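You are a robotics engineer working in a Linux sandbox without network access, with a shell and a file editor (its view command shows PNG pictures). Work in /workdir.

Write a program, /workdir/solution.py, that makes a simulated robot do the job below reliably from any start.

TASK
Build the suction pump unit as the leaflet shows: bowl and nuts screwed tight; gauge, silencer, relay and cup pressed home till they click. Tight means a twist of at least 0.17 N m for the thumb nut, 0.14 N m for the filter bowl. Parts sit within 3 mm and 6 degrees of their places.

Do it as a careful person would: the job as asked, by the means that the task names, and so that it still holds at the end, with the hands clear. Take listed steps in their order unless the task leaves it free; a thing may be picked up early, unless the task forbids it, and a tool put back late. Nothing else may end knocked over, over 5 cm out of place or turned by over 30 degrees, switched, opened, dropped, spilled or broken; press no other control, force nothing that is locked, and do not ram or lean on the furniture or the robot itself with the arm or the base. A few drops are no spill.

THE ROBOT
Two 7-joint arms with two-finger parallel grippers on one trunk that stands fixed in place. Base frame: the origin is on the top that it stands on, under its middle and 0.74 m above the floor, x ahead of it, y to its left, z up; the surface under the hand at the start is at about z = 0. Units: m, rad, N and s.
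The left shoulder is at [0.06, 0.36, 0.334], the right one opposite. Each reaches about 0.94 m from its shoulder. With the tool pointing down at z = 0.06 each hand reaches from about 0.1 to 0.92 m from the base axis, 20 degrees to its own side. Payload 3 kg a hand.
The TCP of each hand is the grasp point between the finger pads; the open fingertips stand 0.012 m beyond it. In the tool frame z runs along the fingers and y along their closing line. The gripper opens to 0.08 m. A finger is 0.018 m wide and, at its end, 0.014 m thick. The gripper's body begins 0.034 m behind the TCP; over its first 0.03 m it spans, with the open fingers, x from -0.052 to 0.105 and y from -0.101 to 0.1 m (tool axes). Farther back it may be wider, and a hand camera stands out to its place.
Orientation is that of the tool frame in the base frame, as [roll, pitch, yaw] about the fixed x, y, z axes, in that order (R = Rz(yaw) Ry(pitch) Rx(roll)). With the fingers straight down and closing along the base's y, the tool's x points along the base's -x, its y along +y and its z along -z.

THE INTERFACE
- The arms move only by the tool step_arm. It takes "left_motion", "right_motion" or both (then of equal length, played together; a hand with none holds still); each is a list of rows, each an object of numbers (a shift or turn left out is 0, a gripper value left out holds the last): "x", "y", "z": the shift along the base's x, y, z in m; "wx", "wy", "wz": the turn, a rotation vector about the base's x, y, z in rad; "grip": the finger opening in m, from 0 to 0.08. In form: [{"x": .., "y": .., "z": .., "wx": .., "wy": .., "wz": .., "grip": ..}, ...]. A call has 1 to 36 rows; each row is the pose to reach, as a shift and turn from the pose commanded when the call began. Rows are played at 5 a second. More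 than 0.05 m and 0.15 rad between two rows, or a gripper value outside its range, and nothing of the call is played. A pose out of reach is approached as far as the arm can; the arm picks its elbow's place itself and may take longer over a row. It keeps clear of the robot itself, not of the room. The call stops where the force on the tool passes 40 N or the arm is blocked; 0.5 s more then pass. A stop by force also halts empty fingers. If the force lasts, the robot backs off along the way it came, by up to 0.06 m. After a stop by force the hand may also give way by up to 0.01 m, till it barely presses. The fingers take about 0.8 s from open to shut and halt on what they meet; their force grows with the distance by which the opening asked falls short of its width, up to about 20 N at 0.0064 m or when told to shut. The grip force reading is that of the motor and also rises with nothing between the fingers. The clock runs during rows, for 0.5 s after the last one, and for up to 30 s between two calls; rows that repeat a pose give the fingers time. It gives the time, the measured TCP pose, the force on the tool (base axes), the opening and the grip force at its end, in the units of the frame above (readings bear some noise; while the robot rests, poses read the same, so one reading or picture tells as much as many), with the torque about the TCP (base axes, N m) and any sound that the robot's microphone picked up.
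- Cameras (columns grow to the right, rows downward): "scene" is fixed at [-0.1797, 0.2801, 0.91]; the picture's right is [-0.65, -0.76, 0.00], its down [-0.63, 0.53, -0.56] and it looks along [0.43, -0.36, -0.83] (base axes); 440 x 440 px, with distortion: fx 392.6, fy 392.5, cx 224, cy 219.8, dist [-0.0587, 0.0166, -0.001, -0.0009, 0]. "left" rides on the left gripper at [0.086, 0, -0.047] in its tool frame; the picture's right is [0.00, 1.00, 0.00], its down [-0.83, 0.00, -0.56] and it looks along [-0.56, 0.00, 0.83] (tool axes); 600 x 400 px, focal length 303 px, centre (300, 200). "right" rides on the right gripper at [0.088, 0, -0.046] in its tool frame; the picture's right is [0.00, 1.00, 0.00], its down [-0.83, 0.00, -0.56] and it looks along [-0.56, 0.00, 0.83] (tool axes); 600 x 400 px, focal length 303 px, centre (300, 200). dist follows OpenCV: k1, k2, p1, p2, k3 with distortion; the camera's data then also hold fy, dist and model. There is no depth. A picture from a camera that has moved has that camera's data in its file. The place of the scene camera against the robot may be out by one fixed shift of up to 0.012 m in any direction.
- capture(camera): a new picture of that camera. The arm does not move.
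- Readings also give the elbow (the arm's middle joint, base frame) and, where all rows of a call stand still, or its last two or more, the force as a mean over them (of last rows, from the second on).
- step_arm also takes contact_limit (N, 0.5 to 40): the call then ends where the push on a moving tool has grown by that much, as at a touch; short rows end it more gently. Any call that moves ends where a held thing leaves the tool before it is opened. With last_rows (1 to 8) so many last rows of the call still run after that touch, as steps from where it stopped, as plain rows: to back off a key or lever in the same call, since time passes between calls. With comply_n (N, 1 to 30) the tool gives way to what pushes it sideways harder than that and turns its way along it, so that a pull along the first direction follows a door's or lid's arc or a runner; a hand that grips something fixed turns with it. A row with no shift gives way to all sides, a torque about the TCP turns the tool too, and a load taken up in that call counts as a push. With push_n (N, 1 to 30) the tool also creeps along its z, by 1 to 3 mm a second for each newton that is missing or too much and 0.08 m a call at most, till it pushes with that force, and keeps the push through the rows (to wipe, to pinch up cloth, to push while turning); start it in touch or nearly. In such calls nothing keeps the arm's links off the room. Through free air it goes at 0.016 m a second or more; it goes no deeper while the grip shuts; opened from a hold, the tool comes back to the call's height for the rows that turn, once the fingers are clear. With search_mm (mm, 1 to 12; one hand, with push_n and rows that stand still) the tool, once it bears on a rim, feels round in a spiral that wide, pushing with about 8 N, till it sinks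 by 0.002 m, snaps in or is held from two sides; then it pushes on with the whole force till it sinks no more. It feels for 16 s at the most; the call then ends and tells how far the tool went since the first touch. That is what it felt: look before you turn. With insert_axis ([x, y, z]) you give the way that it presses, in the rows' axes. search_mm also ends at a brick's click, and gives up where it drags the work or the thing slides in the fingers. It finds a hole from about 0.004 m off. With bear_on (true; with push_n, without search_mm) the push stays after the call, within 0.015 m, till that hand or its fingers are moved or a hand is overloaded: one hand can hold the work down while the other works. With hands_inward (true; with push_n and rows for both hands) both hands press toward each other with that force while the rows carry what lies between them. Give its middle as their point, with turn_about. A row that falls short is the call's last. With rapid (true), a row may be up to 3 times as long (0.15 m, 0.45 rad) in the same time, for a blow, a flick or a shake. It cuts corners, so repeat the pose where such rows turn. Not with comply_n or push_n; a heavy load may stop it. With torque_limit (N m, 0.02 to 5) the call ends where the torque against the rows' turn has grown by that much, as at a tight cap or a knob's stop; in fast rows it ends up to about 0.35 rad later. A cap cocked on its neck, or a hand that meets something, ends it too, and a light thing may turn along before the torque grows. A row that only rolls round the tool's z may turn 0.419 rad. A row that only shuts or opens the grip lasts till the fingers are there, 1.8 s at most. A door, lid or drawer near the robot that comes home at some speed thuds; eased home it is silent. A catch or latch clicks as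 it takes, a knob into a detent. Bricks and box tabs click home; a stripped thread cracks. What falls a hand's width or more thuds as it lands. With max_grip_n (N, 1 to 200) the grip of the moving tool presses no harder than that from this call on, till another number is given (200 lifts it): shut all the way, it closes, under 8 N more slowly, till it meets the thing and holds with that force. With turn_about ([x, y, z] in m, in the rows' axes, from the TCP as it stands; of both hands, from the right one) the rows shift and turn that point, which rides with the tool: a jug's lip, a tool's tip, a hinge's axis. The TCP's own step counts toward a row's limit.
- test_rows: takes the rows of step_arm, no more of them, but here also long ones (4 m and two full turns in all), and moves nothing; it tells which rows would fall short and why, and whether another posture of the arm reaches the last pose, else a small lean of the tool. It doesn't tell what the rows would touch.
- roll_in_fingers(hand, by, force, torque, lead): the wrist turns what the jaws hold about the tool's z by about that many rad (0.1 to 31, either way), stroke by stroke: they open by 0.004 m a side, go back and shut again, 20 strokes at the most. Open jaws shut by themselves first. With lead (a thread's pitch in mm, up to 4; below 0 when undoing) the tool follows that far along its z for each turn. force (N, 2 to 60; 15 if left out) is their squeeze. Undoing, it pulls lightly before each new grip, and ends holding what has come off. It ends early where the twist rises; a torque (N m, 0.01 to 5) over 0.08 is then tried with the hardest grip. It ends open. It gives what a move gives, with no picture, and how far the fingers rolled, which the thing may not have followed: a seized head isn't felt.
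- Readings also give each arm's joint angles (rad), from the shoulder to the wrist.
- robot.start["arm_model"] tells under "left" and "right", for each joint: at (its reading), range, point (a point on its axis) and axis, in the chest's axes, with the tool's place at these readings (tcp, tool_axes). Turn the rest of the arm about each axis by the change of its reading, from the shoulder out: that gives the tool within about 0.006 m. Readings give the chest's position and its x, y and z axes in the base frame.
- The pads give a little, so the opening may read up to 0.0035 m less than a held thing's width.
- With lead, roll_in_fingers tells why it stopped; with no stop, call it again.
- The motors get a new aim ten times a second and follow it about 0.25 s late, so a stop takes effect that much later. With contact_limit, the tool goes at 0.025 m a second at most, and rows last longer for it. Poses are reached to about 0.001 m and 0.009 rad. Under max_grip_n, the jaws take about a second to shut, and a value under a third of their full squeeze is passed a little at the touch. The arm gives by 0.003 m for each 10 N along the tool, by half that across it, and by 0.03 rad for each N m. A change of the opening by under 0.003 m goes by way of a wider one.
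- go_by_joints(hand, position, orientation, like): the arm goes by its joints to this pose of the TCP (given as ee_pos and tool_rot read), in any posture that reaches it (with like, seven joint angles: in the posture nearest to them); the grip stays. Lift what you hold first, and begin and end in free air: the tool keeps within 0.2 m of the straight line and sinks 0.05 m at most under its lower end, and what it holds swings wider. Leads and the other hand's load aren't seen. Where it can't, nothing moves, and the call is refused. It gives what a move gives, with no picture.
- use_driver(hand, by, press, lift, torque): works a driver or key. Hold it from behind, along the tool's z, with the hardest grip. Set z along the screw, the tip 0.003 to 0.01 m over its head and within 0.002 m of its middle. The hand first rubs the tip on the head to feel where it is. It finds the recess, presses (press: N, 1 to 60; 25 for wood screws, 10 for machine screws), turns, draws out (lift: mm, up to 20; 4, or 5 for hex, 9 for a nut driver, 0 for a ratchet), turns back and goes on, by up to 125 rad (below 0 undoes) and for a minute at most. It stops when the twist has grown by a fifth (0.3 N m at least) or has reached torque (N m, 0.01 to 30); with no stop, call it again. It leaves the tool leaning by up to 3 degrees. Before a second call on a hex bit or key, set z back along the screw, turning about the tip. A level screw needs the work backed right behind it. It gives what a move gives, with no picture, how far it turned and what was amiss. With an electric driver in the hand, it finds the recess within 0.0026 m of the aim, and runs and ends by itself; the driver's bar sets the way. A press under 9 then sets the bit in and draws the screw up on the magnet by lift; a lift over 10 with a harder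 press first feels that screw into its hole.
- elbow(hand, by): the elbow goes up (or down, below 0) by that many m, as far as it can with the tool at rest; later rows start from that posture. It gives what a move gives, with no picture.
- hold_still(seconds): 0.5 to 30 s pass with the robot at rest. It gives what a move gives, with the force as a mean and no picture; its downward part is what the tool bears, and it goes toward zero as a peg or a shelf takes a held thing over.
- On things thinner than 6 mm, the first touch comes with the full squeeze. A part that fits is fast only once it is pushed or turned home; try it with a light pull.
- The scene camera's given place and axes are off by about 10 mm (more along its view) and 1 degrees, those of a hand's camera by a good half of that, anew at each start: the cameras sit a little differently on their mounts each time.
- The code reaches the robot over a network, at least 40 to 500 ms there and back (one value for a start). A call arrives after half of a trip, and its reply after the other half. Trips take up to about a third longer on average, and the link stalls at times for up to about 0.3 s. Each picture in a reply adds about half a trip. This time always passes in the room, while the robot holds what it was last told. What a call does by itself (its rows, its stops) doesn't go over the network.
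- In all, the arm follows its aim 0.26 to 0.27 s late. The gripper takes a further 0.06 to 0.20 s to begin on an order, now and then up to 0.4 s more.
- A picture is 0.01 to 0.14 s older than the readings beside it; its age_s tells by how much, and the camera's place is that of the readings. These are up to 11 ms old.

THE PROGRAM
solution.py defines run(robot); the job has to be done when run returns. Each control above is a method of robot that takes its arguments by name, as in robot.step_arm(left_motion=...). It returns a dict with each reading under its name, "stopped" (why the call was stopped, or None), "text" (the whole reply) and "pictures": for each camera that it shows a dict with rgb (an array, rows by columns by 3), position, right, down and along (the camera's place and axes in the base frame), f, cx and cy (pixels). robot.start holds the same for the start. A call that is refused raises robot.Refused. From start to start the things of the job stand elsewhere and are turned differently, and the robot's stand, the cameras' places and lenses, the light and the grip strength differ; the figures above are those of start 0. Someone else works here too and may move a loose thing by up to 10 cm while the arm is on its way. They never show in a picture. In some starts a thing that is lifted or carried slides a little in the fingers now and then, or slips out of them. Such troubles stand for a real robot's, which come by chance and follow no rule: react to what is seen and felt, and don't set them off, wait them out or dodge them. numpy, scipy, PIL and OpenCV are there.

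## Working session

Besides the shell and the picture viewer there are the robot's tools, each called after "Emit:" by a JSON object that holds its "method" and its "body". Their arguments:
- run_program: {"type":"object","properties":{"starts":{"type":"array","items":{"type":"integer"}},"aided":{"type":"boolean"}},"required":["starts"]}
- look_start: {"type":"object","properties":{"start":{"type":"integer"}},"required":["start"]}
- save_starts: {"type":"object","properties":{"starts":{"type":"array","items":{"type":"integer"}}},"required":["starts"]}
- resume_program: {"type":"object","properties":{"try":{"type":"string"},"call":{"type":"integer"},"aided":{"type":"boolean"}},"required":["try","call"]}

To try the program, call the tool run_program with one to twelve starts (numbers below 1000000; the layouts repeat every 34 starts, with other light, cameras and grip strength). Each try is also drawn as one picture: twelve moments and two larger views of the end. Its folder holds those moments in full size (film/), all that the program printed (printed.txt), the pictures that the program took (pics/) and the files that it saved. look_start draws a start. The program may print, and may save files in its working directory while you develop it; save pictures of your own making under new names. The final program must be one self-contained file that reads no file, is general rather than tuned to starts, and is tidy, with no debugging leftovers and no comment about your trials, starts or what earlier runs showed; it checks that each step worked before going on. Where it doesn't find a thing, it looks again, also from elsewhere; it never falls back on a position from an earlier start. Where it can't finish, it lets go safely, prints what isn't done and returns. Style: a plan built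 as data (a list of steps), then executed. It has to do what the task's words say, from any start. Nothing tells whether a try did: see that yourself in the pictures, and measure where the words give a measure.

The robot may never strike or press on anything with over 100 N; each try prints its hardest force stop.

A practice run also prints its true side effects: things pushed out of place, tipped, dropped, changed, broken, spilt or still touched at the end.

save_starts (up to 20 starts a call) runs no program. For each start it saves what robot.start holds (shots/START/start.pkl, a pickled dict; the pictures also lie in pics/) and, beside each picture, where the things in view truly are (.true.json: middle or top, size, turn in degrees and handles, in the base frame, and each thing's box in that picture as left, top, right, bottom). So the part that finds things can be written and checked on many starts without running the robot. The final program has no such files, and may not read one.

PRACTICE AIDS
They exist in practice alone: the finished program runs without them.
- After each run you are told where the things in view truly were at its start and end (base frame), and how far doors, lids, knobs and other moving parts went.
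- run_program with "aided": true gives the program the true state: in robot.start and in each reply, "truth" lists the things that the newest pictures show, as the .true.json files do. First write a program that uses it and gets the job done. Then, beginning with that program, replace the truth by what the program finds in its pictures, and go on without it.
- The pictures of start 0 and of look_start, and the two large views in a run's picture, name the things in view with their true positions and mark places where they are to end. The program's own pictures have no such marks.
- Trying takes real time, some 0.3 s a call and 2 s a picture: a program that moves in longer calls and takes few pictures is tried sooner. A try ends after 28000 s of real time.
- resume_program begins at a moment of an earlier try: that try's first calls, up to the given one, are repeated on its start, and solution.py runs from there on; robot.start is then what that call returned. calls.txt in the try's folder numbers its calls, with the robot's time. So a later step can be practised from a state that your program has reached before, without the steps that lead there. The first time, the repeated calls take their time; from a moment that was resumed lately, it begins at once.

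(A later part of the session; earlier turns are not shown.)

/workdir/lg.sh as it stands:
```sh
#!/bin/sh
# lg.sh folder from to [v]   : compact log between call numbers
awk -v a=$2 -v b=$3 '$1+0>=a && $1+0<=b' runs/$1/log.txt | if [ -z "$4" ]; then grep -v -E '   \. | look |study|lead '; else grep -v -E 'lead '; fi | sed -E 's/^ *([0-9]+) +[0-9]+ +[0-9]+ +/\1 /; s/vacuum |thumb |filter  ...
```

```bash
cd /workdir; for s in 82 99; do echo == $s; W=150 ./lg.sh 023_start$s 55 400 v | grep -E 'insert|SITS|STOP|in hand|!!|close_on|grip' | cut -c1-150 | sed -E 's/\(right hand\).*|\(left hand\).*//' | head -64; done
```

```text
== 82
69 . l grip 56.6 > [453.6 90.6 101.4] F [0. 0. 1.] o57.0 g0   
76 . l grip 0.0 > [454.1 91.7 22.8] F [0. 0. 0.] o39.3 g26   
76 close_on left <pad [455 90 13] t15 y-82 err[0.3 1.6 1.4]> [455.3 92.1 22.5] 0.0396 = g0/15.7/w40
77 insert pad l:g0/15.7/w40 t0 c0.7
80 in hand was <pad [352 -220 110] t0 y-90 err[-0.0 -0.7 5.4]> now <pad [352 -220 107] t3 y-90 err[-0.1 -1.2 2.3]>
81 insert pad l:g3/18.7/w40 t3 c0.8
84 in hand was <pad [352 -220 111] t0 y-90 err[-0.3 -0.2 2.7]> now <pad [352 -220 111] t0 y-90 err[-0.2 -0.3 2.6]>
88 . l rows12 [0.0 0.0 -17.5] lim4 > [352.3 -219.2 30.8] F [ 0. -0.  0.] o38.9 g26 STOP row 10 
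89 . l grip 46.7 > [352.3 -219.2 30.8] F [-0. -1.  0.] o46.7 g0   
91 SITS at 10.1 <pad [352 -220 16] t0 y-90 err[-0.0 -0.1 1.1]> <chassis [310 -270 41] t0 y-90 err[-0.2 0.0 -0.2]>
102 . l grip 44.8 > [358.6 564.6 590.7] F [-0.  0.  0.] o44.8 g0   
109 . l grip 0.0 > [147.9 -117.4 45.1] F [0. 1. 1.] o27.9 g26   
109 close_on left <pump [147 -117 31] t0 y-58 err[-0.5 -0.3 0.6]> [147.5 -117.3 44.8] 0.0278 = g0/44.3/w28
110 insert pump l:g0/44.3/w28 t0 c0.5
113 in hand was <pump [352 -220 135] t0 y-90 err[0.4 -0.0 0.9]> now <pump [352 -220 136] t1 y-90 err[0.4 -0.4 1.8]>
117 . l rows4 [0.0 0.0 -5.5] lim4 > [352.1 -220.7 66.7] F [0. 1. 1.] o27.9 g26 STOP row 3 
118 . l grip 34.8 > [352.1 -220.7 66.6] F [-0.  0.  0.] o34.9 g0   
126 SITS at 22.1 <pump [352 -220 52] t0 y-90 err[-0.3 -0.6 0.9]> <chassis [310 -269 41] t0 y-90 err[-0.5 0.6 -0.2]>
132 . l grip 62.6 > [359.1 565.2 591.0] F [ 0.  0. -1.] o62.7 g0   
139 . l grip 0.0 > [429.6 -19.1 30.6] F [-0.  0.  0.] o45.5 g25   
139 close_on left <plate [430 -19 23] t1 y-91 err[-0.2 0.7 0.3]> [429.7 -19.3 30.3] 0.0456 = g0/9.8/w46
140 insert plate l:g0/9.8/w46 t0 c0.5
143 in hand was <plate [352 -220 107] t0 y-90 err[-0.1 0.3 0.2]> now <plate [352 -220 109] t1 y-90 err[0.0 0.3 1.9]>
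150 . l rows23 [0.0 0.0 -33.7] lim4 > [349.8 -218.7 74.4] F [ 0.  0. -0.] o45.5 g26 STOP row 7 
152 in hand was <plate [350 -219 87] t0 y-90 err[-0.3 -0.6 2.8]> now <plate [350 -219 87] t1 y-90 err[-0.3 -0.6 2.8]>
159 . l rows23 [0.0 0.0 -33.7] lim4 > [349.7 -220.0 75.0] F [ 0. -1. -0.] o45.5 g25 STOP row 7 
161 in hand was <plate [350 -220 88] t1 y-90 err[-0.2 0.0 2.7]> now <plate [350 -220 88] t1 y-90 err[-0.2 -0.0 2.7]>
165 . l rows23 [0.0 0.0 -33.7] lim4 > [349.5 -218.3 75.4] F [0. 0. 0.] o45.5 g26 STOP row 6 
167 in hand was <plate [350 -219 86] t0 y-90 err[0.4 0.4 2.5]> now <plate [350 -219 86] t0 y-90 err[0.4 0.4 2.4]>
174 . l rows23 [0.0 0.0 -33.7] lim4 > [348.8 -218.6 75.3] F [-0.  0. -0.] o45.5 g26 STOP row 6 
176 in hand was <plate [348 -220 87] t0 y-90 err[0.5 0.0 2.2]> now <plate [348 -220 87] t0 y-90 err[0.5 0.0 2.2]>
182 . l rows8 [0.0 0.0 -8.0] lim3 > [349.5 -220.5 85.7] F [ 0.  0. -1.] o45.5 g25 STOP row 6 
184 in hand was <plate [349 -221 88] t0 y-90 err[0.4 0.1 2.3]> now <plate [349 -221 88] t0 y-90 err[0.4 0.1 2.3]>
191 . l rows23 [0.0 0.0 -33.7] lim4 > [348.9 -220.1 75.3] F [-0.  0. -0.] o45.5 g26 STOP row 6 
193 in hand was <plate [349 -221 88] t0 y-90 err[0.0 -0.6 2.8]> now <plate [349 -221 88] t0 y-90 err[0.0 -0.6 2.8]>
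199 . l rows8 [0.0 0.0 -8.0] lim3 > [347.9 -218.7 87.5] F [-1. -1.  0.] o45.5 g25 STOP row 6 
201 in hand was <plate [350 -219 87] t0 y-90 err[0.6 0.4 2.4]> now <plate [350 -219 87] t0 y-90 err[0.6 0.4 2.3]>
205 . l rows9 [0.0 0.0 -8.0] lim3 > [348.0 -218.4 87.6] F [ 0.  0. -0.] o45.5 g25 STOP row 6 
207 in hand was <plate [348 -218 87] t0 y-89 err[-0.2 -0.3 2.3]> now <plate [348 -218 87] t0 y-89 err[-0.2 -0.3 2.3]>
210 . l rows8 [0.0 0.0 -8.0] lim3 > [348.1 -220.8 87.6] F [-1.  0.  2.] o45.5 g26 STOP row 4 
212 in hand was <plate [348 -221 88] t0 y-89 err[0.1 0.1 2.8]> now <plate [348 -221 88] t0 y-89 err[0.1 0.1 2.8]>
217 . l rows23 [0.0 0.0 -33.7] lim4 > [349.8 -221.4 75.1] F [-1. -0.  0.] o45.5 g26 STOP row 6 
219 in hand was <plate [350 -221 87] t0 y-90 err[-0.2 -0.3 2.5]> now <plate [350 -221 87] t0 y-90 err[-0.2 -0.3 2.5]>
226 . l rows23 [0.0 0.0 -33.7] lim4 > [349.6 -221.0 74.7] F [ 0. -0.  0.] o45.5 g25 STOP row 7 
228 in hand was <plate [350 -221 88] t0 y-89 err[-0.1 0.1 2.8]> now <plate [350 -221 88] t0 y-89 err[-0.0 0.1 2.8]>
232 . l rows23 [0.0 0.0 -33.7] lim4 > [351.0 -218.2 57.1] F [-0. -1.  1.] o45.5 g25 STOP row 18 
238 . l rows18 [0.2 1.0 -26.0] lim2 > [280.0 -28.9 20.6] F [-0. -0.  0.] o45.5 g26 STOP row 18 
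239 . l grip 59.1 > [279.5 -28.1 21.1] F [ 1.  1. -0.] o59.0 g0   
240 !! insert  the plate would not go on
254 . l grip 36.0 > [359.3 564.8 590.7] F [ 0. -1.  0.] o36.3 g0   
261 . l grip 0.0 > [370.5 -132.7 20.9] F [ 0. -1.  0.] o21.7 g26   
261 close_on left <nut [370 -131 12] t89 y-170 err[-0.6 0.5 0.9]> [370.3 -133.5 19.7] None = g104/7.8/w23
266 . l rows18 [-0.0 0.1 -26.9] lim2 > [260.0 151.0 21.0] F [ 0. -1.  0.] o21.7 g26 STOP row 18 
267 . l grip 36.3 > [260.0 151.0 21.0] F [1. 0. 0.] o36.5 g0   
283 . l grip 36.0 > [358.8 564.7 590.7] F [-1.  1.  1.] o36.5 g0   
290 . l grip 0.0 > [444.4 -192.2 16.1] F [ 1. -0. -1.] o21.8 g26   
290 close_on left <nut [444 -192 7] t0 y-9 err[0.4 -0.8 -0.4]> [444.4 -191.8 17.1] None = g0/16.0/w23
295 . l rows18 [0.4 -0.3 -26.5] lim2 > [180.2 -69.4 16.1] F [ 1. -1.  0.] o21.8 g26 STOP row 18 
296 . l grip 36.4 > [179.7 -68.5 16.0] F [-0.  0.  0.] o36.9 g0   
304 !! make_room  the hands have no room at the plate
315 . l grip 36.0 > [359.4 564.6 590.7] F [ 0. -0.  0.] o36.9 g0   
322 . l grip 0.0 > [181.7 -69.7 18.5] F [-0. -0.  0.] o22.6 g26   
322 close_on left <nut [180 -70 7] t0 y99 err[0.0 -0.7 -0.4]> [180.0 -69.7 17.1] None = g0/18.4/w24
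327 . l rows18 [0.3 0.2 -26.3] lim2 > [178.9 -68.6 18.5] F [-0. -0.  1.] o22.6 g26 STOP row 18 
== 99
63 . r grip 56.6 > [422.4 -360.3 590.8] F [-0. -1. -0.] o57.2 g0   
70 . r grip 0.0 > [330.6 72.4 22.2] F [-0.  0. -1.] o39.1 g21   
70 close_on right <pad [331 71 14] t0 y50 err[-0.1 0.3 -0.1]> [330.9 71.3 23.4] 0.0396 = g0/14.3/w40
71 insert pad r:g0/14.3/w40 t0 c1.2
74 in hand was <pad [352 -120 112] t0 y90 err[0.0 0.8 0.6]> now <pad [352 -121 109] t8 y90 err[-0.0 0.4 -2.2] T0>
75 insert pad r:g8/17.2/w40 t8 c1.4
80 in hand was <pad [352 -120 112] t0 y90 err[-0.1 0.2 -2.3] T8> now <pad [352 -120 112] t1 y90 err[-0.1 0.2 -1.7] T8>
87 . r rows12 [0.0 0.0 -17.5] lim4 > [351.2 -120.4 30.3] F [ 0.  0. -1.] o39.1 g21 STOP row 9 
89 in hand was <pad [351 -121 41] t0 y90 err[-0.0 0.4 -2.4] T8> now <pad [351 -120 43] t6 y90 err[-0.0 0.7 -0.0]>
90 insert pad r:g2/14.3/w40 t2 c1.0
93 in hand was <pad [352 -119 111] t0 y90 err[-0.5 0.7 0.1]> now <pad [352 -119 111] t1 y90 err[-0.5 0.8 0.3]>
100 . r rows12 [0.0 0.0 -17.5] lim4 > [351.8 -119.8 23.9] F [0. 0. 0.] o39.1 g21 STOP row 11 
101 . r grip 46.8 > [351.8 -119.8 23.8] F [-0.  0.  0.] o46.3 g0   
103 SITS at 8.7 <pad [352 -120 15] t0 y90 err[-0.3 1.3 -0.3]> <chassis [310 -170 41] t0 y-90 err[-0.5 0.4 -0.2]>
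114 . r grip 44.8 > [422.1 -360.0 591.0] F [1. 0. 1.] o45.3 g0   
121 . r grip 0.0 > [194.8 95.3 49.9] F [-1. -0.  0.] o27.8 g21   
121 close_on right <pump [198 92 35] t15 y144 err[0.5 -2.1 0.9] T10> [194.4 93.6 48.7] 0.0278 = g0/45.3/w28
122 insert pump r:g0/45.3/w28 t0 c0.6
125 in hand was <pump [352 -120 135] t0 y90 err[-0.5 -1.0 -0.1] T5> now <pump [352 -114 134] t10 y90 err[-0.5 4.6 -0.9] T5>
126 insert pump r:g9/44.9/w28 t9 c0.8
129 in hand was <pump [351 -120 135] t0 y180 err[-4.7 -0.2 -1.1] T14> now <pump [352 -120 131] t3 y180 err[-3.9 -0.2 -5.2] T14>
130 insert pump r:g12/48.6/w28 t12 c0.8
133 in hand was <pump [351 -120 135] t0 y-180 err[-3.7 -0.3 -4.1] T17> now <pump [351 -120 135] t0 y-180 err[-3.7 -0.3 -3.8] T17>
140 . r rows4 [0.0 0.0 -5.5] lim4 > [359.4 -120.2 70.3] F [1. 1. 1.] o27.8 g21 STOP row 3 
141 . r grip 35.0 > [359.5 -120.2 70.2] F [ 0. -0.  1.] o34.9 g0   
143 SITS at 21.8 <pump [352 -120 52] t0 y180 err[-1.3 0.7 -3.5] T13> <chassis [310 -170 41] t0 y-90 err[-0.3 -0.3 -0.2]>
152 . r grip 62.6 > [422.5 -360.1 590.5] F [ 0. -0. -1.] o62.6 g0   
159 . r grip 0.0 > [430.1 78.4 28.5] F [-0. -0. -1.] o45.4 g21   
159 close_on right <plate [430 80 22] t1 y90 err[-0.3 -0.4 -0.8]> [429.7 79.5 29.2] 0.0456 = g0/8.9/w46
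160 insert plate r:g0/8.9/w46 t0 c0.6
163 in hand was <plate [352 -121 108] t0 y90 err[-0.4 -0.6 -0.4]> now <plate [352 -120 108] t1 y90 err[-0.4 0.2 0.1]>
169 . r rows9 [0.0 0.0 -8.0] lim3 > [351.9 -122.2 88.8] F [0. 1. 0.] o45.4 g20 STOP row 4 
171 in hand was <plate [352 -120 87] t0 y90 err[-0.2 1.0 -0.1]> now <plate [352 -120 87] t0 y90 err[-0.3 1.0 0.0]>
177 . r rows8 [0.0 0.0 -8.0] lim3 > [352.8 -122.4 88.5] F [ 0. -0.  1.] o45.4 g21 STOP row 4 
179 in hand was <plate [353 -120 87] t0 y90 err[-0.3 0.7 0.3]> now <plate [353 -120 87] t0 y90 err[-0.3 0.7 0.4]>
185 . r rows8 [0.0 0.0 -8.0] lim3 > [353.1 -121.5 88.3] F [ 0.  0. -0.] o45.4 g21 STOP row 4 
187 in hand was <plate [353 -121 88] t0 y90 err[-0.4 0.4 -0.1]> now <plate [353 -121 88] t0 y90 err[-0.4 0.4 -0.1]>
193 . r rows9 [0.0 0.0 -8.0] lim3 > [351.4 -121.3 88.9] F [0. 0. 0.] o45.4 g21 STOP row 3 
195 in hand was <plate [351 -119 87] t0 y90 err[0.3 0.7 -0.2]> now <plate [351 -119 87] t0 y90 err[0.3 0.7 -0.2]>
198 . r rows8 [0.0 0.0 -8.0] lim3 > [353.4 -122.4 88.3] F [ 0.  0. -0.] o45.4 g21 STOP row 5 
200 in hand was <plate [353 -121 87] t0 y90 err[-0.1 0.4 -0.4]> now <plate [353 -121 87] t0 y90 err[-0.2 0.4 -0.4]>
202 . r rows8 [0.0 0.0 -8.0] lim3 > [353.2 -122.8 88.3] F [0. 0. 1.] o45.4 g21 STOP row 5 
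204 in hand was <plate [352 -120 87] t0 y90 err[-0.5 0.6 0.2]> now <plate [352 -120 87] t0 y90 err[-0.5 0.6 0.2]>
210 . r rows8 [0.0 0.0 -8.0] lim3 > [352.8 -120.3 88.4] F [-0.  0.  1.] o45.4 g21 STOP row 3 
212 in hand was <plate [352 -119 87] t0 y90 err[0.3 0.1 0.4]> now <plate [352 -119 87] t0 y90 err[0.3 0.1 0.4]>
218 . r rows9 [0.0 0.0 -8.0] lim3 > [350.5 -120.9 88.8] F [-1.  0.  1.] o45.4 g21 STOP row 2 
220 in hand was <plate [350 -119 87] t0 y90 err[-0.1 0.9 0.1]> now <plate [350 -119 87] t0 y90 err[-0.1 0.8 0.1]>
223 . r rows8 [0.0 0.0 -8.0] lim3 > [351.2 -122.6 88.8] F [ 0. -0.  0.] o45.4 g21 STOP row 4 
225 in hand was <plate [350 -121 87] t0 y90 err[-0.5 0.8 0.3]> now <plate [350 -121 87] t0 y90 err[-0.5 0.8 0.3]>
229 . r rows9 [0.0 0.0 -8.0] lim3 > [351.9 -123.0 88.7] F [-1. -1. -0.] o45.4 g21 STOP row 3 
231 in hand was <plate [351 -121 87] t0 y90 err[-0.6 1.0 0.7]> now <plate [351 -121 87] t0 y90 err[-0.6 1.0 0.7]>
237 . r rows8 [0.0 0.0 -8.0] lim3 > [353.7 -122.4 88.0] F [ 1. -1.  0.] o45.4 g21 STOP row 4 
239 in hand was <plate [353 -120 87] t0 y90 err[0.2 0.7 0.1]> now <plate [353 -120 87] t0 y90 err[0.2 0.8 0.1]>
242 . r rows9 [0.0 0.0 -8.0] lim3 > [353.6 -120.8 88.0] F [1. 0. 1.] o45.4 g21 STOP row 5 
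248 . r rows19 [0.8 0.7 -27.1] lim2 > [279.9 114.0 20.7] F [-1.  1. -0.] o45.4 g21 STOP row 18 
249 . r grip 59.3 > [280.8 113.7 20.9] F [0. 0. 0.] o59.4 g0   
250 !! insert  the plate would not go on
265 . l grip 40.0 > [358.8 564.3 590.6] F [-0.  1.  0.] o40.2 g0   
272 . l grip 0.0 > [458.2 -71.3 29.6] F [ 0. -1.  1.] o25.7 g21   
272 close_on left <coil [458 -72 16] t0 y-0 err[-0.1 0.2 0.6]> [457.9 -71.8 28.6] None = g0/29.0/w27
277 . l rows18 [0.6 -0.5 -26.9] lim2 > [300.7 -367.0 37.8] F [1. 1. 0.] o25.7 g21 STOP row 17 
278 . l grip 40.8 > [300.6 -367.0 37.7] F [0. 1. 0.] o40.8 g0   
284 !! make_room  the hands have no room at the plate
297 . r grip 36.0 > [175.9 34.1 101.8] F [ 0.  0. -1.] o35.7 g0   
```

```bash
cd /workdir; W=150 ./lg.sh 023_start82 140 175 v | sed -E 's/\(right hand\).*|\(left hand\).*//'; tail -40 runs/023_start82/printed.txt | cut -c1-200
```

```text
140 . l rows5 [-0.0 0.0 84.5] lim10 > [428.7 -19.1 115.4] F [-0.  1. -1.] o45.5 g26   
140 best hold left g0/9.8/w46 = (l:g0/9.8/w46 t0 c0.5)
140 insert plate l:g0/9.8/w46 t0 c0.5
143 regard (view#143) = 0.002346
143 in hand was <plate [352 -220 107] t0 y-90 err[-0.1 0.3 0.2]> now <plate [352 -220 109] t1 y-90 err[0.0 0.3 1.9]>
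143 refit_chassis view#143 (<plate [352 -220 109] t1 y-90 err[0.0 0.3 1.9]>) = 0.002109
144 . l rows2 [-1.9 0.5 -25.4] lim5 > [350.1 -219.5 90.1] F [ 0.  1. -0.] o45.5 g26   
145 . l rows1 [-0.1 0.3 -0.6] lim- > [350.3 -219.5 89.2] F [ 0.  0. -0.] o45.5 g25   
146 . l rows1 [-0.2 0.3 -0.1] lim- > [349.4 -218.8 89.1] F [ 1. -1. -2.] o45.5 g26   
147 . l rows1 [0.4 -0.1 -0.0] lim- > [350.5 -218.0 88.6] F [-1.  0. -0.] o45.5 g26   
148 . l rows1 [-0.3 -0.6 0.3] lim- > [349.5 -218.9 88.6] F [ 1.  0. -1.] o45.5 g26   
149 . l rows8 [0.0 0.0 -8.0] lim3 > [350.3 -219.1 81.4] F [ 0. -1. -0.] o45.5 g26   
150 . l rows23 [0.0 0.0 -33.7] lim4 > [349.8 -218.7 74.4] F [ 0.  0. -0.] o45.5 g26 STOP row 7 
151 . l rows1 [0.0 0.0 18.7] lim12 > [349.5 -218.4 92.4] F [ 0.  0. -0.] o45.5 g26   
152 regard (view#152) = 0.0005825
152 in hand was <plate [350 -219 87] t0 y-90 err[-0.3 -0.6 2.8]> now <plate [350 -219 87] t1 y-90 err[-0.3 -0.6 2.8]>
152 refit_chassis view#152 (<plate [350 -219 87] t1 y-90 err[-0.3 -0.6 2.8]>) = 0.0008297
153 . l rows1 [-0.3 -0.9 -3.3] lim5 > [348.6 -218.8 88.9] F [-1.  0. -1.] o45.5 g26   
154 . l rows1 [0.4 -0.3 0.1] lim- > [348.7 -218.9 89.4] F [ 0. -1. -0.] o45.5 g26   
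155 . l rows1 [0.3 -0.2 -0.2] lim- > [349.4 -219.6 88.7] F [ 0.  0. -1.] o45.5 g26   
156 . l rows1 [-0.1 0.2 0.2] lim- > [349.4 -219.7 88.8] F [ 0. -1. -1.] o45.5 g26   
157 . l rows1 [-0.1 0.2 0.2] lim- > [349.3 -219.6 89.6] F [ 1.  0. -0.] o45.5 g26   
158 . l rows8 [0.0 0.0 -8.0] lim3 > [349.7 -220.1 82.4] F [ 1.  0. -1.] o45.5 g26   
159 . l rows23 [0.0 0.0 -33.7] lim4 > [349.7 -220.0 75.0] F [ 0. -1. -0.] o45.5 g25 STOP row 7 
160 . l rows1 [0.0 0.0 18.1] lim12 > [349.5 -219.7 93.3] F [ 1.  0. -0.] o45.5 g26   
161 regard (view#161) = 0.0004546
161 in hand was <plate [350 -220 88] t1 y-90 err[-0.2 0.0 2.7]> now <plate [350 -220 88] t1 y-90 err[-0.2 -0.0 2.7]>
161 refit_chassis view#161 (<plate [350 -220 88] t1 y-90 err[-0.2 -0.0 2.7]>) = 0.001034
162 . l rows1 [0.5 1.4 -4.2] lim5 > [350.4 -219.3 88.8] F [-0.  0. -0.] o45.5 g26   
163 . l rows1 [-0.3 0.6 0.2] lim- > [349.8 -218.2 89.1] F [ 0.  0. -1.] o45.5 g26   
164 . l rows8 [0.0 0.0 -8.0] lim3 > [350.1 -217.8 81.4] F [ 1. -1. -1.] o45.5 g25   
165 . l rows23 [0.0 0.0 -33.7] lim4 > [349.5 -218.3 75.4] F [0. 0. 0.] o45.5 g26 STOP row 6 
166 . l rows1 [0.0 0.0 17.7] lim12 > [350.1 -218.2 92.1] F [ 0. -1. -1.] o45.5 g26   
167 regard (view#167) = 0.0001266
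167 in hand was <plate [350 -219 86] t0 y-90 err[0.4 0.4 2.5]> now <plate [350 -219 86] t0 y-90 err[0.4 0.4 2.4]>
167 refit_chassis view#167 (<plate [350 -219 86] t0 y-90 err[0.4 0.4 2.4]>) = 0.0006611
168 . l rows1 [-1.6 -0.6 -2.9] lim5 > [347.8 -219.0 89.2] F [ 0.  1. -1.] o45.5 g25   
169 . l rows1 [0.4 0.1 -0.0] lim- > [348.7 -218.4 90.3] F [ 0. -1. -1.] o45.5 g26   
170 . l rows1 [-0.1 -0.2 -0.7] lim- > [349.3 -219.0 88.5] F [ 0. -0. -0.] o45.5 g25   
171 . l rows1 [-0.5 0.1 0.4] lim- > [347.7 -218.9 89.6] F [-0. -0. -1.] o45.5 g26   
172 . l rows1 [0.5 0.1 -0.3] lim- > [349.0 -218.2 88.0] F [ 0. -0. -1.] o45.5 g25   
173 . l rows9 [0.0 0.0 -8.0] lim3 > [349.2 -218.0 80.4] F [ 1.  0. -0.] o45.5 g25   
174 . l rows23 [0.0 0.0 -33.7] lim4 > [348.8 -218.6 75.3] F [-0.  0. -0.] o45.5 g26 STOP row 6 
175 . l rows1 [0.0 0.0 17.9] lim12 > [348.2 -219.6 92.9] F [0. 0. 0.] o45.5 g25   
Stopped: the hands have no room at the clamp plate. Not done: clamp plate, thumb nut, thumb nut, valve coil, filter element, thumb nut, filter bowl, bronze silencer, vacuum gauge, suction cup, relay
```

```bash
cd /workdir; awk '$1>=446 && $1<=462' runs/023_start78/log.txt | cut -c1-330; echo ...; awk '$1>=508 && $1<=550' runs/023_start78/log.txt | grep -E 'roll|SITS' | cut -c1-300; sed -n 452,462p runs/023_start78/calls.txt; grep -h roll_in runs/017_start9/log.txt runs/022_start9/log.txt | cut -c1-420 | head -24
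```

```text
446  639  37     refit_chassis view#446 = 0.0002669
446  639  37      SITS at 54.0 <thumb nut [352 -70 61] t0 y30 err[-0.0 0.4 0.5]> <chassis [310 -170 41] t0 y-90 err[-0.0 0.4 -0.2]>
446  639  37   = True
446  639  37   screw thumb nut
446  639  37    screwing  = (l:g0/17.0/w23 t0 c1.5, 1.8)
449  645  37       . l grip 30.7 > [359.0 563.8 590.3] F [ 0. -1. -0.] o30.5 g0   
453  652  37       . l rows2 [1.0 -0.4 -31.5] lim6 > [353.0 -70.1 90.0] F [-0.  1.  0.] o30.5 g0   
454  654  37       . l rows9 [-1.0 0.5 -24.7] lim4 > [350.5 -69.3 66.0] F [ 0. -0.  1.] o30.5 g0   
455  662  37       . l roll_in_fingers > [353.2 -69.1 65.5] F [ 0.  1. -0.] o37.5 g0  ['fingers rolled: 1.798', 'strokes: 2'] q7 1.26
456  665  37       . l rows14 [-1.2 -0.5 -0.2] lim- > [351.1 -69.5 65.3] F [ 0. -0.  0.] o30.5 g0   
457  673  37       . l roll_in_fingers > [351.8 -69.6 65.5] F [-0.  1. -0.] o37.5 g0  ['fingers rolled: 1.798', 'strokes: 2'] q7 1.23
458  676  37       . l rows14 [0.2 0.0 -0.2] lim- > [351.9 -69.5 65.0] F [-0.  1.  1.] o30.6 g0   
459  685  37       . l roll_in_fingers > [351.8 -69.7 64.8] F [0. 0. 0.] o35.8 g0  ['fingers rolled: 1.798', 'strokes: 2'] q7 1.22
460  688  37       . l rows14 [0.2 0.1 0.5] lim- > [352.8 -69.6 65.3] F [-0.  0.  0.] o31.0 g0   
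461  697  37       . l roll_in_fingers > [351.4 -70.0 64.9] F [-0. -0.  0.] o36.9 g0  ['fingers rolled: 1.798', 'strokes: 2'] q7 1.22
462  700  37       . l rows14 [0.6 0.4 0.4] lim- > [351.1 -68.8 66.2] F [-0. -0.  0.] o31.1 g0   
...
509  989  37       . l roll_in_fingers > [351.5 -69.4 65.2] F [-1.  0.  0.] o36.6 g0  ['fingers rolled: 1.798', 'strokes: 2'] q7 1.18
511 1001  37       . l roll_in_fingers > [351.8 -69.1 65.4] F [ 0.  0. -0.] o36.4 g0  ['fingers rolled: 1.798', 'strokes: 2'] q7 1.18
513 1014  37       . l roll_in_fingers > [351.3 -69.6 65.3] F [0. 0. 0.] o35.4 g0  ['fingers rolled: 1.798', 'strokes: 2'] q7 1.18
515 1027  37       . l roll_in_fingers > [351.1 -69.8 65.0] F [-0. -1. -0.] o35.4 g0  ['fingers rolled: 1.798', 'strokes: 2'] q7 1.17
518 1034  38      SITS at 48.1 <thumb nut [352 -70 55] t0 y30 err[0.3 -0.7 0.6]> <chassis [310 -170 41] t0 y-90 err[0.5 -0.8 -0.2]>
527 1058  38       . r roll_in_fingers > [353.1 -68.9 65.5] F [-0.  0.  0.] o35.6 g0  ['fingers rolled: 1.798', 'strokes: 2'] q7 0.23
529 1071  38       . r roll_in_fingers > [352.2 -68.7 65.3] F [-0. -0. -1.] o35.5 g0  ['fingers rolled: 1.798', 'strokes: 2'] q7 0.32
531 1082  38       . r roll_in_fingers > [351.2 -69.9 65.0] F [ 0. -0.  0.] o35.5 g0  ['fingers rolled: 1.798', 'strokes: 2'] q7 0.32
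533 1095  38       . r roll_in_fingers > [352.3 -68.7 64.7] F [-0.  0. -0.] o35.3 g0  ['fingers rolled: 1.798', 'strokes: 2'] q7 0.34
535 1106  38       . r roll_in_fingers > [351.4 -69.1 65.1] F [ 0. -0.  0.] o35.5 g0  ['fingers rolled: 1.798', 'strokes: 2'] q7 0.34
537 1119  38       . r roll_in_fingers > [351.0 -69.4 65.7] F [-0.  0. -1.] o35.7 g0  ['fingers rolled: 1.798', 'strokes: 2'] q7 0.35
539 1131  38       . r roll_in_fingers > [351.6 -69.0 65.3] F [ 0. -0. -0.] o35.4 g0  ['fingers rolled: 1.798', 'strokes: 2'] q7 0.35
541 1144  38       . r roll_in_fingers > [351.6 -68.9 65.0] F [-0.  0.  0.] o35.3 g0  ['fingers rolled: 1.798', 'strokes: 2'] q7 0.36
543 1156  38       . r roll_in_fingers > [351.4 -69.2 65.8] F [ 0. -0. -0.] o35.2 g0  ['fingers rolled: 1.798', 'strokes: 2'] q7 0.37
545 1168  38       . r roll_in_fingers > [351.6 -68.9 65.1] F [0. 0. 0.] o35.4 g0  ['fingers rolled: 1.798', 'strokes: 2'] q7 0.36
547 1180  38       . r roll_in_fingers > [351.5 -69.1 64.9] F [ 0. -0.  1.] o35.3 g0  ['fingers rolled: 1.798', 'strokes: 2'] q7 0.36
549 1200  38       . r roll_in_fingers > [352.1 -68.4 65.0] F [ 0. -0. -0.] o35.7 g0 STOP the twist at the wrist rose to the torque asked for ['fingers rolled: 1.326', 'strokes: 3', 'stopped: the twist at the wrist rose to the torque asked for'] q7 0.11
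452 649.6 s test_rows
453 651.5 s step_arm
454 653.9 s step_arm
455 661.5 s roll_in_fingers
456 665.0 s step_arm
457 672.9 s roll_in_fingers
458 676.3 s step_arm
459 684.7 s roll_in_fingers
460 688.2 s step_arm
461 696.7 s roll_in_fingers
462 700.2 s step_arm
212  458  27       . r roll_in_fingers > [342.6 -63.7 67.2] F [-0. -0.  0.] o37.0 g0  ['fingers rolled: 19.024', 'strokes: 7'] q7 2.07
213  518  27       . r roll_in_fingers > [342.9 -62.9 63.9] F [-0. -0.  0.] o34.9 g0  ['fingers rolled: 15.708', 'strokes: 6'] q7 2.06
214  553  27       . r roll_in_fingers > [342.6 -63.4 63.0] F [ 0.  0. -0.] o34.5 g0 STOP the twist at the wrist rose to the torque asked for ['fingers rolled: 4.782', 'strokes: 4', 'stopped: the twist at the wrist rose to the torque asked for'] q7 -0.09
251  683  29       . l roll_in_fingers > [347.7 -162.9 69.1] F [-0. -0.  1.] o37.1 g0  ['fingers rolled: 19.722', 'strokes: 7'] q7 3.36
252  745  29       . l roll_in_fingers > [347.5 -162.9 68.8] F [ 0.  0. -2.] o36.5 g0  ['fingers rolled: 15.708', 'strokes: 6'] q7 3.36
253  812  29       . l roll_in_fingers > [347.6 -164.0 70.5] F [0. 0. 0.] o34.8 g0  ['fingers rolled: 15.708', 'strokes: 6'] q7 3.37
254  877  29       . l roll_in_fingers > [348.1 -160.3 70.8] F [-0. -0.  0.] o36.9 g0  ['fingers rolled: 15.708', 'strokes: 6'] q7 3.38
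255  942  29       . l roll_in_fingers > [347.0 -160.0 71.2] F [-0. -1. -0.] o36.9 g0  ['fingers rolled: 15.708', 'strokes: 6'] q7 3.37
256 1004  29       . l roll_in_fingers > [347.6 -161.6 71.0] F [ 1. -1.  0.] o36.6 g0  ['fingers rolled: 11.99', 'strokes: 6'] q7 2.83
264 1071  30       . l roll_in_fingers > [347.5 -162.3 68.6] F [-0. -0. -1.] o36.5 g0 STOP the twist at the wrist rose to the torque asked for ['fingers rolled: 9.46', 'strokes: 6', 'stopped: the twist at the wrist rose to the torque asked for'] q7 1.77
404 1344  42       . l roll_in_fingers > [268.3 -258.3 89.6] F [ 0.  0. -0.] o36.7 g0  ['fingers rolled: 19.024', 'strokes: 7'] q7 3.36
405 1405  42       . l roll_in_fingers > [268.3 -258.0 88.2] F [1. 1. 0.] o34.7 g0  ['fingers rolled: 15.708', 'strokes: 6'] q7 3.35
406 1439  42       . l roll_in_fingers > [267.5 -258.3 87.8] F [ 0.  1. -0.] o34.7 g0 STOP the twist at the wrist rose to the torque asked for ['fingers rolled: 4.206', 'strokes: 4', 'stopped: the twist at the wrist rose to the torque asked for'] q7 1.44
440 1582  45       . l roll_in_fingers > [265.0 -191.0 62.5] F [-1.  0. -0.] o52.7 g0 STOP the twist at the wrist rose to the torque asked for ['fingers rolled: 18.692', 'strokes: 8', 'stopped: the twist at the wrist rose to the torque asked for'] q7 1.68grep: runs/022_start9/log.txt: No such file or directory
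```

```bash
cd /workdir; for s in 69 72 95; do echo == $s; grep -E 'roll_in|SITS|screwing' runs/023_start$s/log.txt | sed -E 's/ +/ /g; s/roll_in_fingers//; s/fingers rolled//; s/thumb //' | awk '/SITS|screwing/ || !/strokes: 2.\]/ {print} ' | cut -c1-190 | head -40; done
```

```text
== 69
 75 179 19 SITS at 8.6 <rubber pad [220 -155 15] t0 y8 err[0.8 0.8 -0.4]> <chassis [275 -190 41] t0 y8 err[0.2 0.3 -0.2]>
104 246 23 SITS at 22.4 <vacuum pump [220 -155 52] t0 y8 err[-0.3 -0.1 1.2]> <chassis [275 -190 41] t0 y8 err[0.2 0.5 -0.2]>
129 298 25 SITS at 43.6 <clamp plate [220 -155 46] t0 y8 err[0.7 0.8 1.1]> <chassis [275 -190 41] t0 y8 err[0.2 0.4 -0.2]>
157 365 28 SITS at 53.7 <nut [171 -163 60] t0 y-67 err[0.7 -0.6 0.2]> <chassis [276 -190 41] t0 y8 err[0.7 0.2 -0.2]>
157 365 28 screwing = (l:g0/17.0/w23 t0 c1.7, 1.8)
227 762 29 SITS at 48.0 <nut [170 -158 55] t0 y-68 err[-0.5 -0.2 0.5]> <chassis [274 -187 41] t0 y7 err[0.1 1.0 -0.2]>
227 762 29 screwing = (l:g0/17.0/w23 t0 c1.8, 1.8)
250 900 29 . l  > [168.8 -156.1 66.1] F [-0. 0. -1.] o35.0 g0 [': 1.798', 'strokes: 3'] q7 1.42
252 922 29 . l  > [169.6 -156.1 65.7] F [ 0. 0. -1.] o35.2 g0 [': 1.798', 'strokes: 3'] q7 1.44
256 960 29 . l  > [168.9 -155.3 66.3] F [-0. -1. 0.] o35.0 g0 [': 1.798', 'strokes: 3'] q7 1.47
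258 981 29 . l  > [166.8 -153.3 64.5] F [-1. 0. -1.] o34.8 g0 [': 1.798', 'strokes: 3'] q7 1.80
260 1003 29 . l  > [166.5 -153.2 66.5] F [ 1. -1. -0.] o34.7 g0 [': 1.798', 'strokes: 3'] q7 1.80
262 1024 30 . l  > [167.8 -153.6 65.3] F [-0. 0. -1.] o34.9 g0 [': 1.798', 'strokes: 3'] q7 1.81
264 1046 30 . l  > [166.5 -152.2 65.7] F [ 0. -1. 0.] o34.8 g0 [': 1.798', 'strokes: 3'] q7 1.80
266 1068 30 . l  > [166.5 -152.3 65.1] F [ 0. -1. -0.] o35.9 g0 [': 1.798', 'strokes: 3'] q7 1.79
268 1090 30 . l  > [167.4 -152.5 65.4] F [ 0. -0. -0.] o35.7 g0 [': 1.798', 'strokes: 3'] q7 1.80
270 1111 30 . l  > [167.7 -152.5 65.7] F [-1. -0. -1.] o35.4 g0 [': 1.798', 'strokes: 3'] q7 1.80
272 1133 30 . l  > [166.8 -151.5 66.0] F [0. 0. 0.] o35.8 g0 [': 1.798', 'strokes: 3'] q7 1.81
274 1155 30 . l  > [158.7 -147.7 67.6] F [0. 0. 0.] o35.2 g0 [': 1.798', 'strokes: 3'] q7 1.84
276 1178 30 . l  > [168.2 -155.3 65.6] F [0. 0. 0.] o35.4 g0 [': 1.798', 'strokes: 3'] q7 1.80
278 1199 30 . l  > [168.2 -154.9 65.9] F [-0. -1. -0.] o35.8 g0 [': 1.798', 'strokes: 3'] q7 1.80
280 1220 30 . l  > [167.3 -154.1 65.4] F [ 0. -0. 1.] o35.2 g0 [': 1.798', 'strokes: 3'] q7 1.80
284 1256 30 . l  > [167.5 -153.9 65.3] F [-0. 0. -1.] o35.7 g0 [': 1.798', 'strokes: 3'] q7 1.78
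288 1291 30 . l  > [167.5 -153.4 65.5] F [ 0. 0. -0.] o35.2 g0 [': 1.798', 'strokes: 3'] q7 1.79
292 1326 30 . l  > [166.1 -152.0 65.4] F [0. 0. 1.] o36.4 g0 [': 1.798', 'strokes: 3'] q7 1.79
294 1347 30 . l  > [167.8 -151.3 67.7] F [0. 0. 0.] o35.5 g0 [': 1.798', 'strokes: 3'] q7 1.89
297 1354 30 SITS at 48.7 <nut [169 -153 55] t0 y-69 err[0.3 0.7 1.2]> <chassis [273 -185 41] t0 y6 err[0.2 0.5 -0.2]>
297 1354 30 screwing = (l:g0/17.0/w23 t0 c1.2, 1.05)
304 1374 30 . l  > [171.6 -154.1 66.3] F [ 0. -0. 0.] o37.6 g0 [': 1.047', 'strokes: 1'] q7 1.83
306 1384 30 . l  > [169.4 -153.3 65.2] F [0. 0. 0.] o37.4 g0 [': 1.047', 'strokes: 1'] q7 1.74
308 1395 30 . l  > [168.5 -153.1 65.7] F [-1. 0. -0.] o36.4 g0 [': 1.047', 'strokes: 1'] q7 1.68
310 1405 30 . l  > [169.8 -153.4 65.6] F [1. 0. 0.] o37.6 g0 [': 1.047', 'strokes: 1'] q7 1.67
312 1416 30 . l  > [168.7 -152.4 65.6] F [0. 0. 0.] o37.5 g0 [': 1.047', 'strokes: 1'] q7 1.66
314 1426 30 . l  > [168.5 -152.7 65.1] F [-0. -0. -1.] o37.4 g0 [': 1.047', 'strokes: 1'] q7 1.66
316 1437 30 . l  > [168.8 -152.5 65.8] F [ 0. -0. 1.] o37.5 g0 [': 1.047', 'strokes: 1'] q7 1.66
320 1464 31 . l  > [169.1 -152.4 66.3] F [1. 0. 0.] o36.5 g0 [': 1.047', 'strokes: 1'] q7 1.65
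322 1474 31 . l  > [167.9 -151.8 65.4] F [-1. -0. 0.] o36.5 g0 [': 1.047', 'strokes: 1'] q7 1.65
326 1502 31 . l  > [168.9 -151.8 65.3] F [-1. 0. 0.] o36.7 g0 [': 1.047', 'strokes: 1'] q7 1.65
328 1512 31 . l  > [168.0 -151.4 66.8] F [-0. -1. 0.] o37.5 g0 [': 1.047', 'strokes: 1'] q7 1.65
330 1523 31 . l  > [168.8 -151.4 65.1] F [ 0. -0. -0.] o36.7 g0 [': 1.047', 'strokes: 1'] q7 1.64
== 72
 81 147 19 SITS at 8.8 <rubber pad [357 -70 15] t0 y83 err[0.8 1.0 -0.2]> <chassis [309 -115 41] t0 y-97 err[0.3 0.2 -0.2]>
114 207 25 SITS at 21.8 <vacuum pump [356 -70 52] t0 y-97 err[-0.6 -0.1 0.5]> <chassis [309 -115 41] t0 y-97 err[-0.1 -0.0 -0.2]>
159 277 30 SITS at 43.1 <clamp plate [356 -70 46] t0 y83 err[-1.6 -0.1 0.6]> <chassis [309 -115 41] t0 y-97 err[-0.1 0.1 -0.2]>
190 321 33 SITS at 54.1 <nut [362 -21 61] t0 y24 err[0.3 -0.7 0.6]> <chassis [309 -115 41] t0 y-96 err[0.3 -0.3 -0.2]>
190 321 33 screwing = (l:g0/17.0/w23 t0 c1.3, 1.8)
246 622 34 . l  > [361.6 -20.3 65.7] F [ 0. 0. -0.] o34.7 g0 [': 1.798', 'strokes: 3'] q7 1.33
248 643 34 . l  > [361.7 -19.3 65.9] F [-0. 0. -0.] o34.7 g0 [': 1.798', 'strokes: 3'] q7 1.33
250 662 34 . l  > [363.0 -19.7 65.5] F [-1. 1. -0.] o35.7 g0 [': 1.798', 'strokes: 3'] q7 1.33
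252 682 34 . l  > [362.3 -19.9 65.5] F [-1. -0. 0.] o35.6 g0 [': 1.798', 'strokes: 3'] q7 1.32
254 702 34 . l  > [362.4 -20.0 64.8] F [ 0. -0. -0.] o35.6 g0 [': 1.798', 'strokes: 3'] q7 1.33
256 722 34 . l  > [361.6 -19.3 65.4] F [ 0. 1. -0.] o35.5 g0 [': 1.798', 'strokes: 3'] q7 1.33
261 741 34 SITS at 48.1 <nut [362 -20 55] t0 y23 err[0.3 -0.5 0.6]> <chassis [309 -115 41] t0 y-97 err[0.0 -1.0 -0.2]>
261 741 34 screwing = (r:g0/17.0/w23 t0 c1.3, 1.8)
301 977 34 . r  > [361.9 -19.6 64.8] F [ 0. -0. -0.] o35.9 g0 [': 1.798', 'strokes: 3'] q7 0.53
315 1075 34 . r  > [361.7 -19.5 66.0] F [ 0. -0. 0.] o37.0 g0 [': 1.798', 'strokes: 3'] q7 0.55
323 1133 34 . r  > [361.1 -19.9 65.5] F [-1. 1. 0.] o37.0 g0 [': 1.798', 'strokes: 3'] q7 0.54
332 1178 35 SITS at 48.8 <nut [362 -20 55] t0 y23 err[0.1 -0.6 1.3]> <chassis [309 -114 41] t0 y-97 err[-0.2 -0.1 -0.2]>
332 1178 35 screwing = (l:g0/17.0/w23 t0 c0.9, 1.05)
341 1201 35 . l  > [361.6 -19.3 64.6] F [-0. -1. 0.] o37.0 g0 [': 1.047', 'strokes: 1'] q7 1.26
343 1210 35 . l  > [361.2 -19.1 65.8] F [-2. 0. -0.] o37.0 g0 [': 1.047', 'strokes: 1'] q7 1.22
345 1220 35 . l  > [360.7 -19.7 64.5] F [ 0. -0. 0.] o36.9 g0 [': 1.047', 'strokes: 1'] q7 1.19
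347 1230 35 . l  > [360.0 -20.4 65.5] F [0. 0. 0.] o36.9 g0 [': 1.047', 'strokes: 1'] q7 1.19
349 1239 35 . l  > [360.6 -19.6 65.4] F [ 0. -0. -0.] o37.2 g0 [': 1.047', 'strokes: 1'] q7 1.18
351 1249 35 . l  > [361.3 -19.2 66.1] F [0. 0. 1.] o37.5 g0 [': 1.047', 'strokes: 1'] q7 1.19
353 1258 35 . l  > [360.6 -20.0 65.0] F [-0. -0. 1.] o37.2 g0 [': 1.047', 'strokes: 1'] q7 1.18
355 1268 35 . l  > [361.5 -19.0 65.2] F [0. 1. 0.] o37.3 g0 [': 1.047', 'strokes: 1'] q7 1.18
357 1277 35 . l  > [361.1 -19.5 66.4] F [ 0. -0. -0.] o37.0 g0 [': 1.047', 'strokes: 1'] q7 1.17
359 1288 35 . l  > [361.1 -19.4 65.1] F [1. 1. 0.] o37.0 g0 [': 1.047', 'strokes: 1'] q7 1.16
361 1297 35 . l  > [360.2 -20.0 65.1] F [1. 0. 0.] o37.1 g0 [': 1.047', 'strokes: 1'] q7 1.17
363 1306 35 . l  > [360.7 -19.9 65.3] F [1. 0. 0.] o36.7 g0 [': 1.047', 'strokes: 1'] q7 1.17
365 1316 35 . l  > [361.1 -19.3 67.0] F [ 1. -0. 0.] o36.9 g0 [': 1.047', 'strokes: 1'] q7 1.16
367 1326 35 . l  > [361.9 -18.8 66.1] F [ 0. -0. -0.] o37.5 g0 [': 1.047', 'strokes: 1'] q7 1.17
369 1336 35 . l  > [361.0 -19.3 65.8] F [-0. -0. -1.] o37.5 g0 [': 1.047', 'strokes: 1'] q7 1.16
371 1346 35 . l  > [360.6 -19.8 64.8] F [ 1. 0. -0.] o37.0 g0 [': 1.047', 'strokes: 1'] q7 1.17
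373 1355 35 . l  > [360.7 -19.4 65.6] F [-0. 0. -0.] o37.4 g0 [': 1.047', 'strokes: 1'] q7 1.15
375 1365 35 . l  > [361.7 -18.6 65.0] F [-0. -0. -0.] o37.0 g0 [': 1.047', 'strokes: 1'] q7 1.16
377 1374 35 . l  > [360.5 -19.6 64.3] F [-0. 0. 0.] o37.2 g0 [': 1.047', 'strokes: 1'] q7 1.14
379 1384 35 . l  > [360.7 -19.3 65.7] F [1. 0. 1.] o37.3 g0 [': 1.047', 'strokes: 1'] q7 1.16
381 1394 35 . l  > [360.4 -19.7 66.0] F [-0. 1. -0.] o37.3 g0 [': 1.047', 'strokes: 1'] q7 1.15
383 1405 35 . l  > [361.1 -18.9 64.9] F [-0. -2. -0.] o37.4 g0 [': 1.047', 'strokes: 1'] q7 1.15
== 95
 90 168 20 SITS at 8.3 <rubber pad [349 -121 14] t0 y85 err[0.5 0.8 -0.7]> <chassis [303 -167 41] t0 y-95 err[0.3 -0.4 -0.2]>
127 235 23 SITS at 21.9 <vacuum pump [349 -121 52] t0 y175 err[0.4 -0.2 0.7]> <chassis [303 -167 41] t0 y-95 err[0.2 -0.4 -0.2]>
179 324 26 SITS at 42.9 <clamp plate [350 -122 45] t0 y85 err[-1.5 -1.8 0.4]> <chassis [303 -168 41] t0 y-95 err[0.3 -0.9 -0.2]>
209 377 29 SITS at 53.8 <nut [354 -72 60] t0 y85 err[-0.1 -0.8 0.3]> <chassis [303 -168 41] t0 y-95 err[0.3 -0.7 -0.2]>
209 377 29 screwing = (l:g0/17.0/w23 t0 c1.4, 1.8)
281 767 29 SITS at 48.2 <nut [354 -72 55] t0 y85 err[0.2 -1.2 0.7]> <chassis [304 -168 41] t0 y-95 err[-0.4 -1.1 -0.2]>
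281 767 30 screwing = (r:g0/17.0/w23 t0 c1.4, 1.8)
353 1172 30 SITS at 47.8 <nut [354 -71 54] t0 y85 err[-0.2 0.0 0.3]> <chassis [303 -167 41] t0 y-95 err[0.4 0.0 -0.2]>
353 1172 30 screwing = (l:g0/17.0/w23 t0 c0.9, 1.05)
362 1196 30 . l  > [354.0 -70.9 65.3] F [ 0. -0. 0.] o37.0 g0 ['head pan, tilt: [-0.202, 1.121]', ': 1.047', 'strokes: 1'] q7 1.19
364 1207 31 . l  > [352.5 -71.1 66.0] F [ 1. -0. -0.] o36.7 g0 ['head pan, tilt: [-0.202, 1.121]', ': 1.047', 'strokes: 1'] q7 1.13
366 1218 31 . l  > [352.2 -71.4 65.3] F [-0. 0. -0.] o36.8 g0 ['head pan, tilt: [-0.202, 1.121]', ': 1.047', 'strokes: 1'] q7 1.10
368 1228 31 . l  > [352.9 -70.5 65.9] F [ 0. -0. -0.] o36.8 g0 ['head pan, tilt: [-0.202, 1.121]', ': 1.047', 'strokes: 1'] q7 1.09
370 1239 31 . l  > [353.2 -70.4 65.1] F [ 0. -0. 0.] o36.9 g0 ['head pan, tilt: [-0.202, 1.121]', ': 1.047', 'strokes: 1'] q7 1.09
372 1249 31 . l  > [352.6 -69.7 65.8] F [-0. 1. 0.] o37.0 g0 ['head pan, tilt: [-0.202, 1.121]', ': 1.047', 'strokes: 1'] q7 1.09
374 1260 31 . l  > [352.6 -70.7 65.4] F [-0. -1. -0.] o36.9 g0 ['head pan, tilt: [-0.202, 1.121]', ': 1.047', 'strokes: 1'] q7 1.08
376 1270 31 . l  > [352.4 -71.0 66.8] F [ 1. 1. -1.] o36.9 g0 ['head pan, tilt: [-0.202, 1.121]', ': 1.047', 'strokes: 1'] q7 1.08
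378 1281 31 . l  > [353.0 -70.6 65.0] F [-0. -0. 0.] o36.9 g0 ['head pan, tilt: [-0.202, 1.121]', ': 1.047', 'strokes: 1'] q7 1.08
380 1292 31 . l  > [352.5 -70.8 64.5] F [ 0. -0. 0.] o36.7 g0 ['head pan, tilt: [-0.202, 1.121]', ': 1.047', 'strokes: 1'] q7 1.07
382 1302 31 . l  > [353.3 -70.2 65.5] F [0. 0. 1.] o37.0 g0 ['head pan, tilt: [-0.202, 1.121]', ': 1.047', 'strokes: 1'] q7 1.07
384 1313 31 . l  > [352.4 -71.0 65.5] F [ 0. -0. 1.] o37.1 g0 ['head pan, tilt: [-0.202, 1.121]', ': 1.047', 'strokes: 1'] q7 1.07
386 1323 31 . l  > [352.5 -70.8 65.7] F [-1. 0. -0.] o37.1 g0 ['head pan, tilt: [-0.202, 1.121]', ': 1.047', 'strokes: 1'] q7 1.07
388 1334 31 . l  > [352.2 -71.1 65.3] F [ 0. 0. -0.] o37.1 g0 ['head pan, tilt: [-0.202, 1.121]', ': 1.047', 'strokes: 1'] q7 1.06
390 1345 31 . l  > [351.9 -71.5 65.9] F [-0. 0. -0.] o37.0 g0 ['head pan, tilt: [-0.202, 1.121]', ': 1.047', 'strokes: 1'] q7 1.06
392 1355 31 . l  > [353.1 -70.5 65.5] F [-0. -1. -0.] o37.0 g0 ['head pan, tilt: [-0.202, 1.121]', ': 1.047', 'strokes: 1'] q7 1.07
394 1366 31 . l  > [353.8 -70.7 65.6] F [-1. 0. 0.] o36.9 g0 ['head pan, tilt: [-0.202, 1.121]', ': 1.047', 'strokes: 1'] q7 1.07
396 1376 31 . l  > [352.7 -70.6 66.1] F [1. 0. 0.] o36.8 g0 ['head pan, tilt: [-0.202, 1.121]', ': 1.047', 'strokes: 1'] q7 1.06
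398 1387 31 . l  > [353.3 -70.4 65.7] F [0. 0. 0.] o36.8 g0 ['head pan, tilt: [-0.202, 1.121]', ': 1.047', 'strokes: 1'] q7 1.06
400 1397 31 . l  > [353.0 -70.6 65.9] F [-1. 1. 1.] o36.9 g0 ['head pan, tilt: [-0.202, 1.121]', ': 1.047', 'strokes: 1'] q7 1.07
402 1408 31 . l  > [352.4 -70.1 66.0] F [ 0. 0. -0.] o36.5 g0 ['head pan, tilt: [-0.202, 1.121]', ': 1.047', 'strokes: 1'] q7 1.06
404 1418 31 . l  > [352.0 -71.2 66.0] F [0. 0. 0.] o36.8 g0 ['head pan, tilt: [-0.202, 1.121]', ': 1.047', 'strokes: 1'] q7 1.07
406 1428 31 . l  > [352.4 -71.8 64.6] F [ 1. -1. 0.] o36.8 g0 ['head pan, tilt: [-0.202, 1.121]', ': 1.047', 'strokes: 1'] q7 1.05
408 1439 31 . l  > [352.5 -70.6 65.9] F [ 0. -0. -0.] o36.8 g0 ['head pan, tilt: [-0.202, 1.121]', ': 1.047', 'strokes: 1'] q7 1.06
410 1450 31 . l  > [352.1 -71.0 65.5] F [ 0. -1. -1.] o37.1 g0 ['head pan, tilt: [-0.202, 1.121]', ': 1.047', 'strokes: 1'] q7 1.06
412 1461 31 . l  > [352.7 -70.6 65.2] F [-0. 0. -0.] o37.0 g0 ['head pan, tilt: [-0.202, 1.121]', ': 1.047', 'strokes: 1'] q7 1.05
414 1472 31 . l  > [352.3 -71.1 65.7] F [-0. 0. -0.] o36.9 g0 ['head pan, tilt: [-0.202, 1.121]', ': 1.047', 'strokes: 1'] q7 1.06
416 1482 31 . l  > [353.2 -70.4 64.6] F [-1. -1. -0.] o36.8 g0 ['head pan, tilt: [-0.202, 1.121]', ': 1.047', 'strokes: 1'] q7 1.05
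418 1493 31 . l  > [352.8 -70.6 65.5] F [ 0. -0. 1.] o36.9 g0 ['head pan, tilt: [-0.202, 1.121]', ': 1.047', 'strokes: 1'] q7 1.05
420 1503 31 . l  > [351.3 -71.4 65.9] F [ 0. 0. -0.] o36.8 g0 ['head pan, tilt: [-0.202, 1.121]', ': 1.047', 'strokes: 1'] q7 1.06
422 1514 31 . l  > [352.5 -71.2 65.6] F [-0. 0. 1.] o36.7 g0 ['head pan, tilt: [-0.202, 1.121]', ': 1.047', 'strokes: 1'] q7 1.05
```

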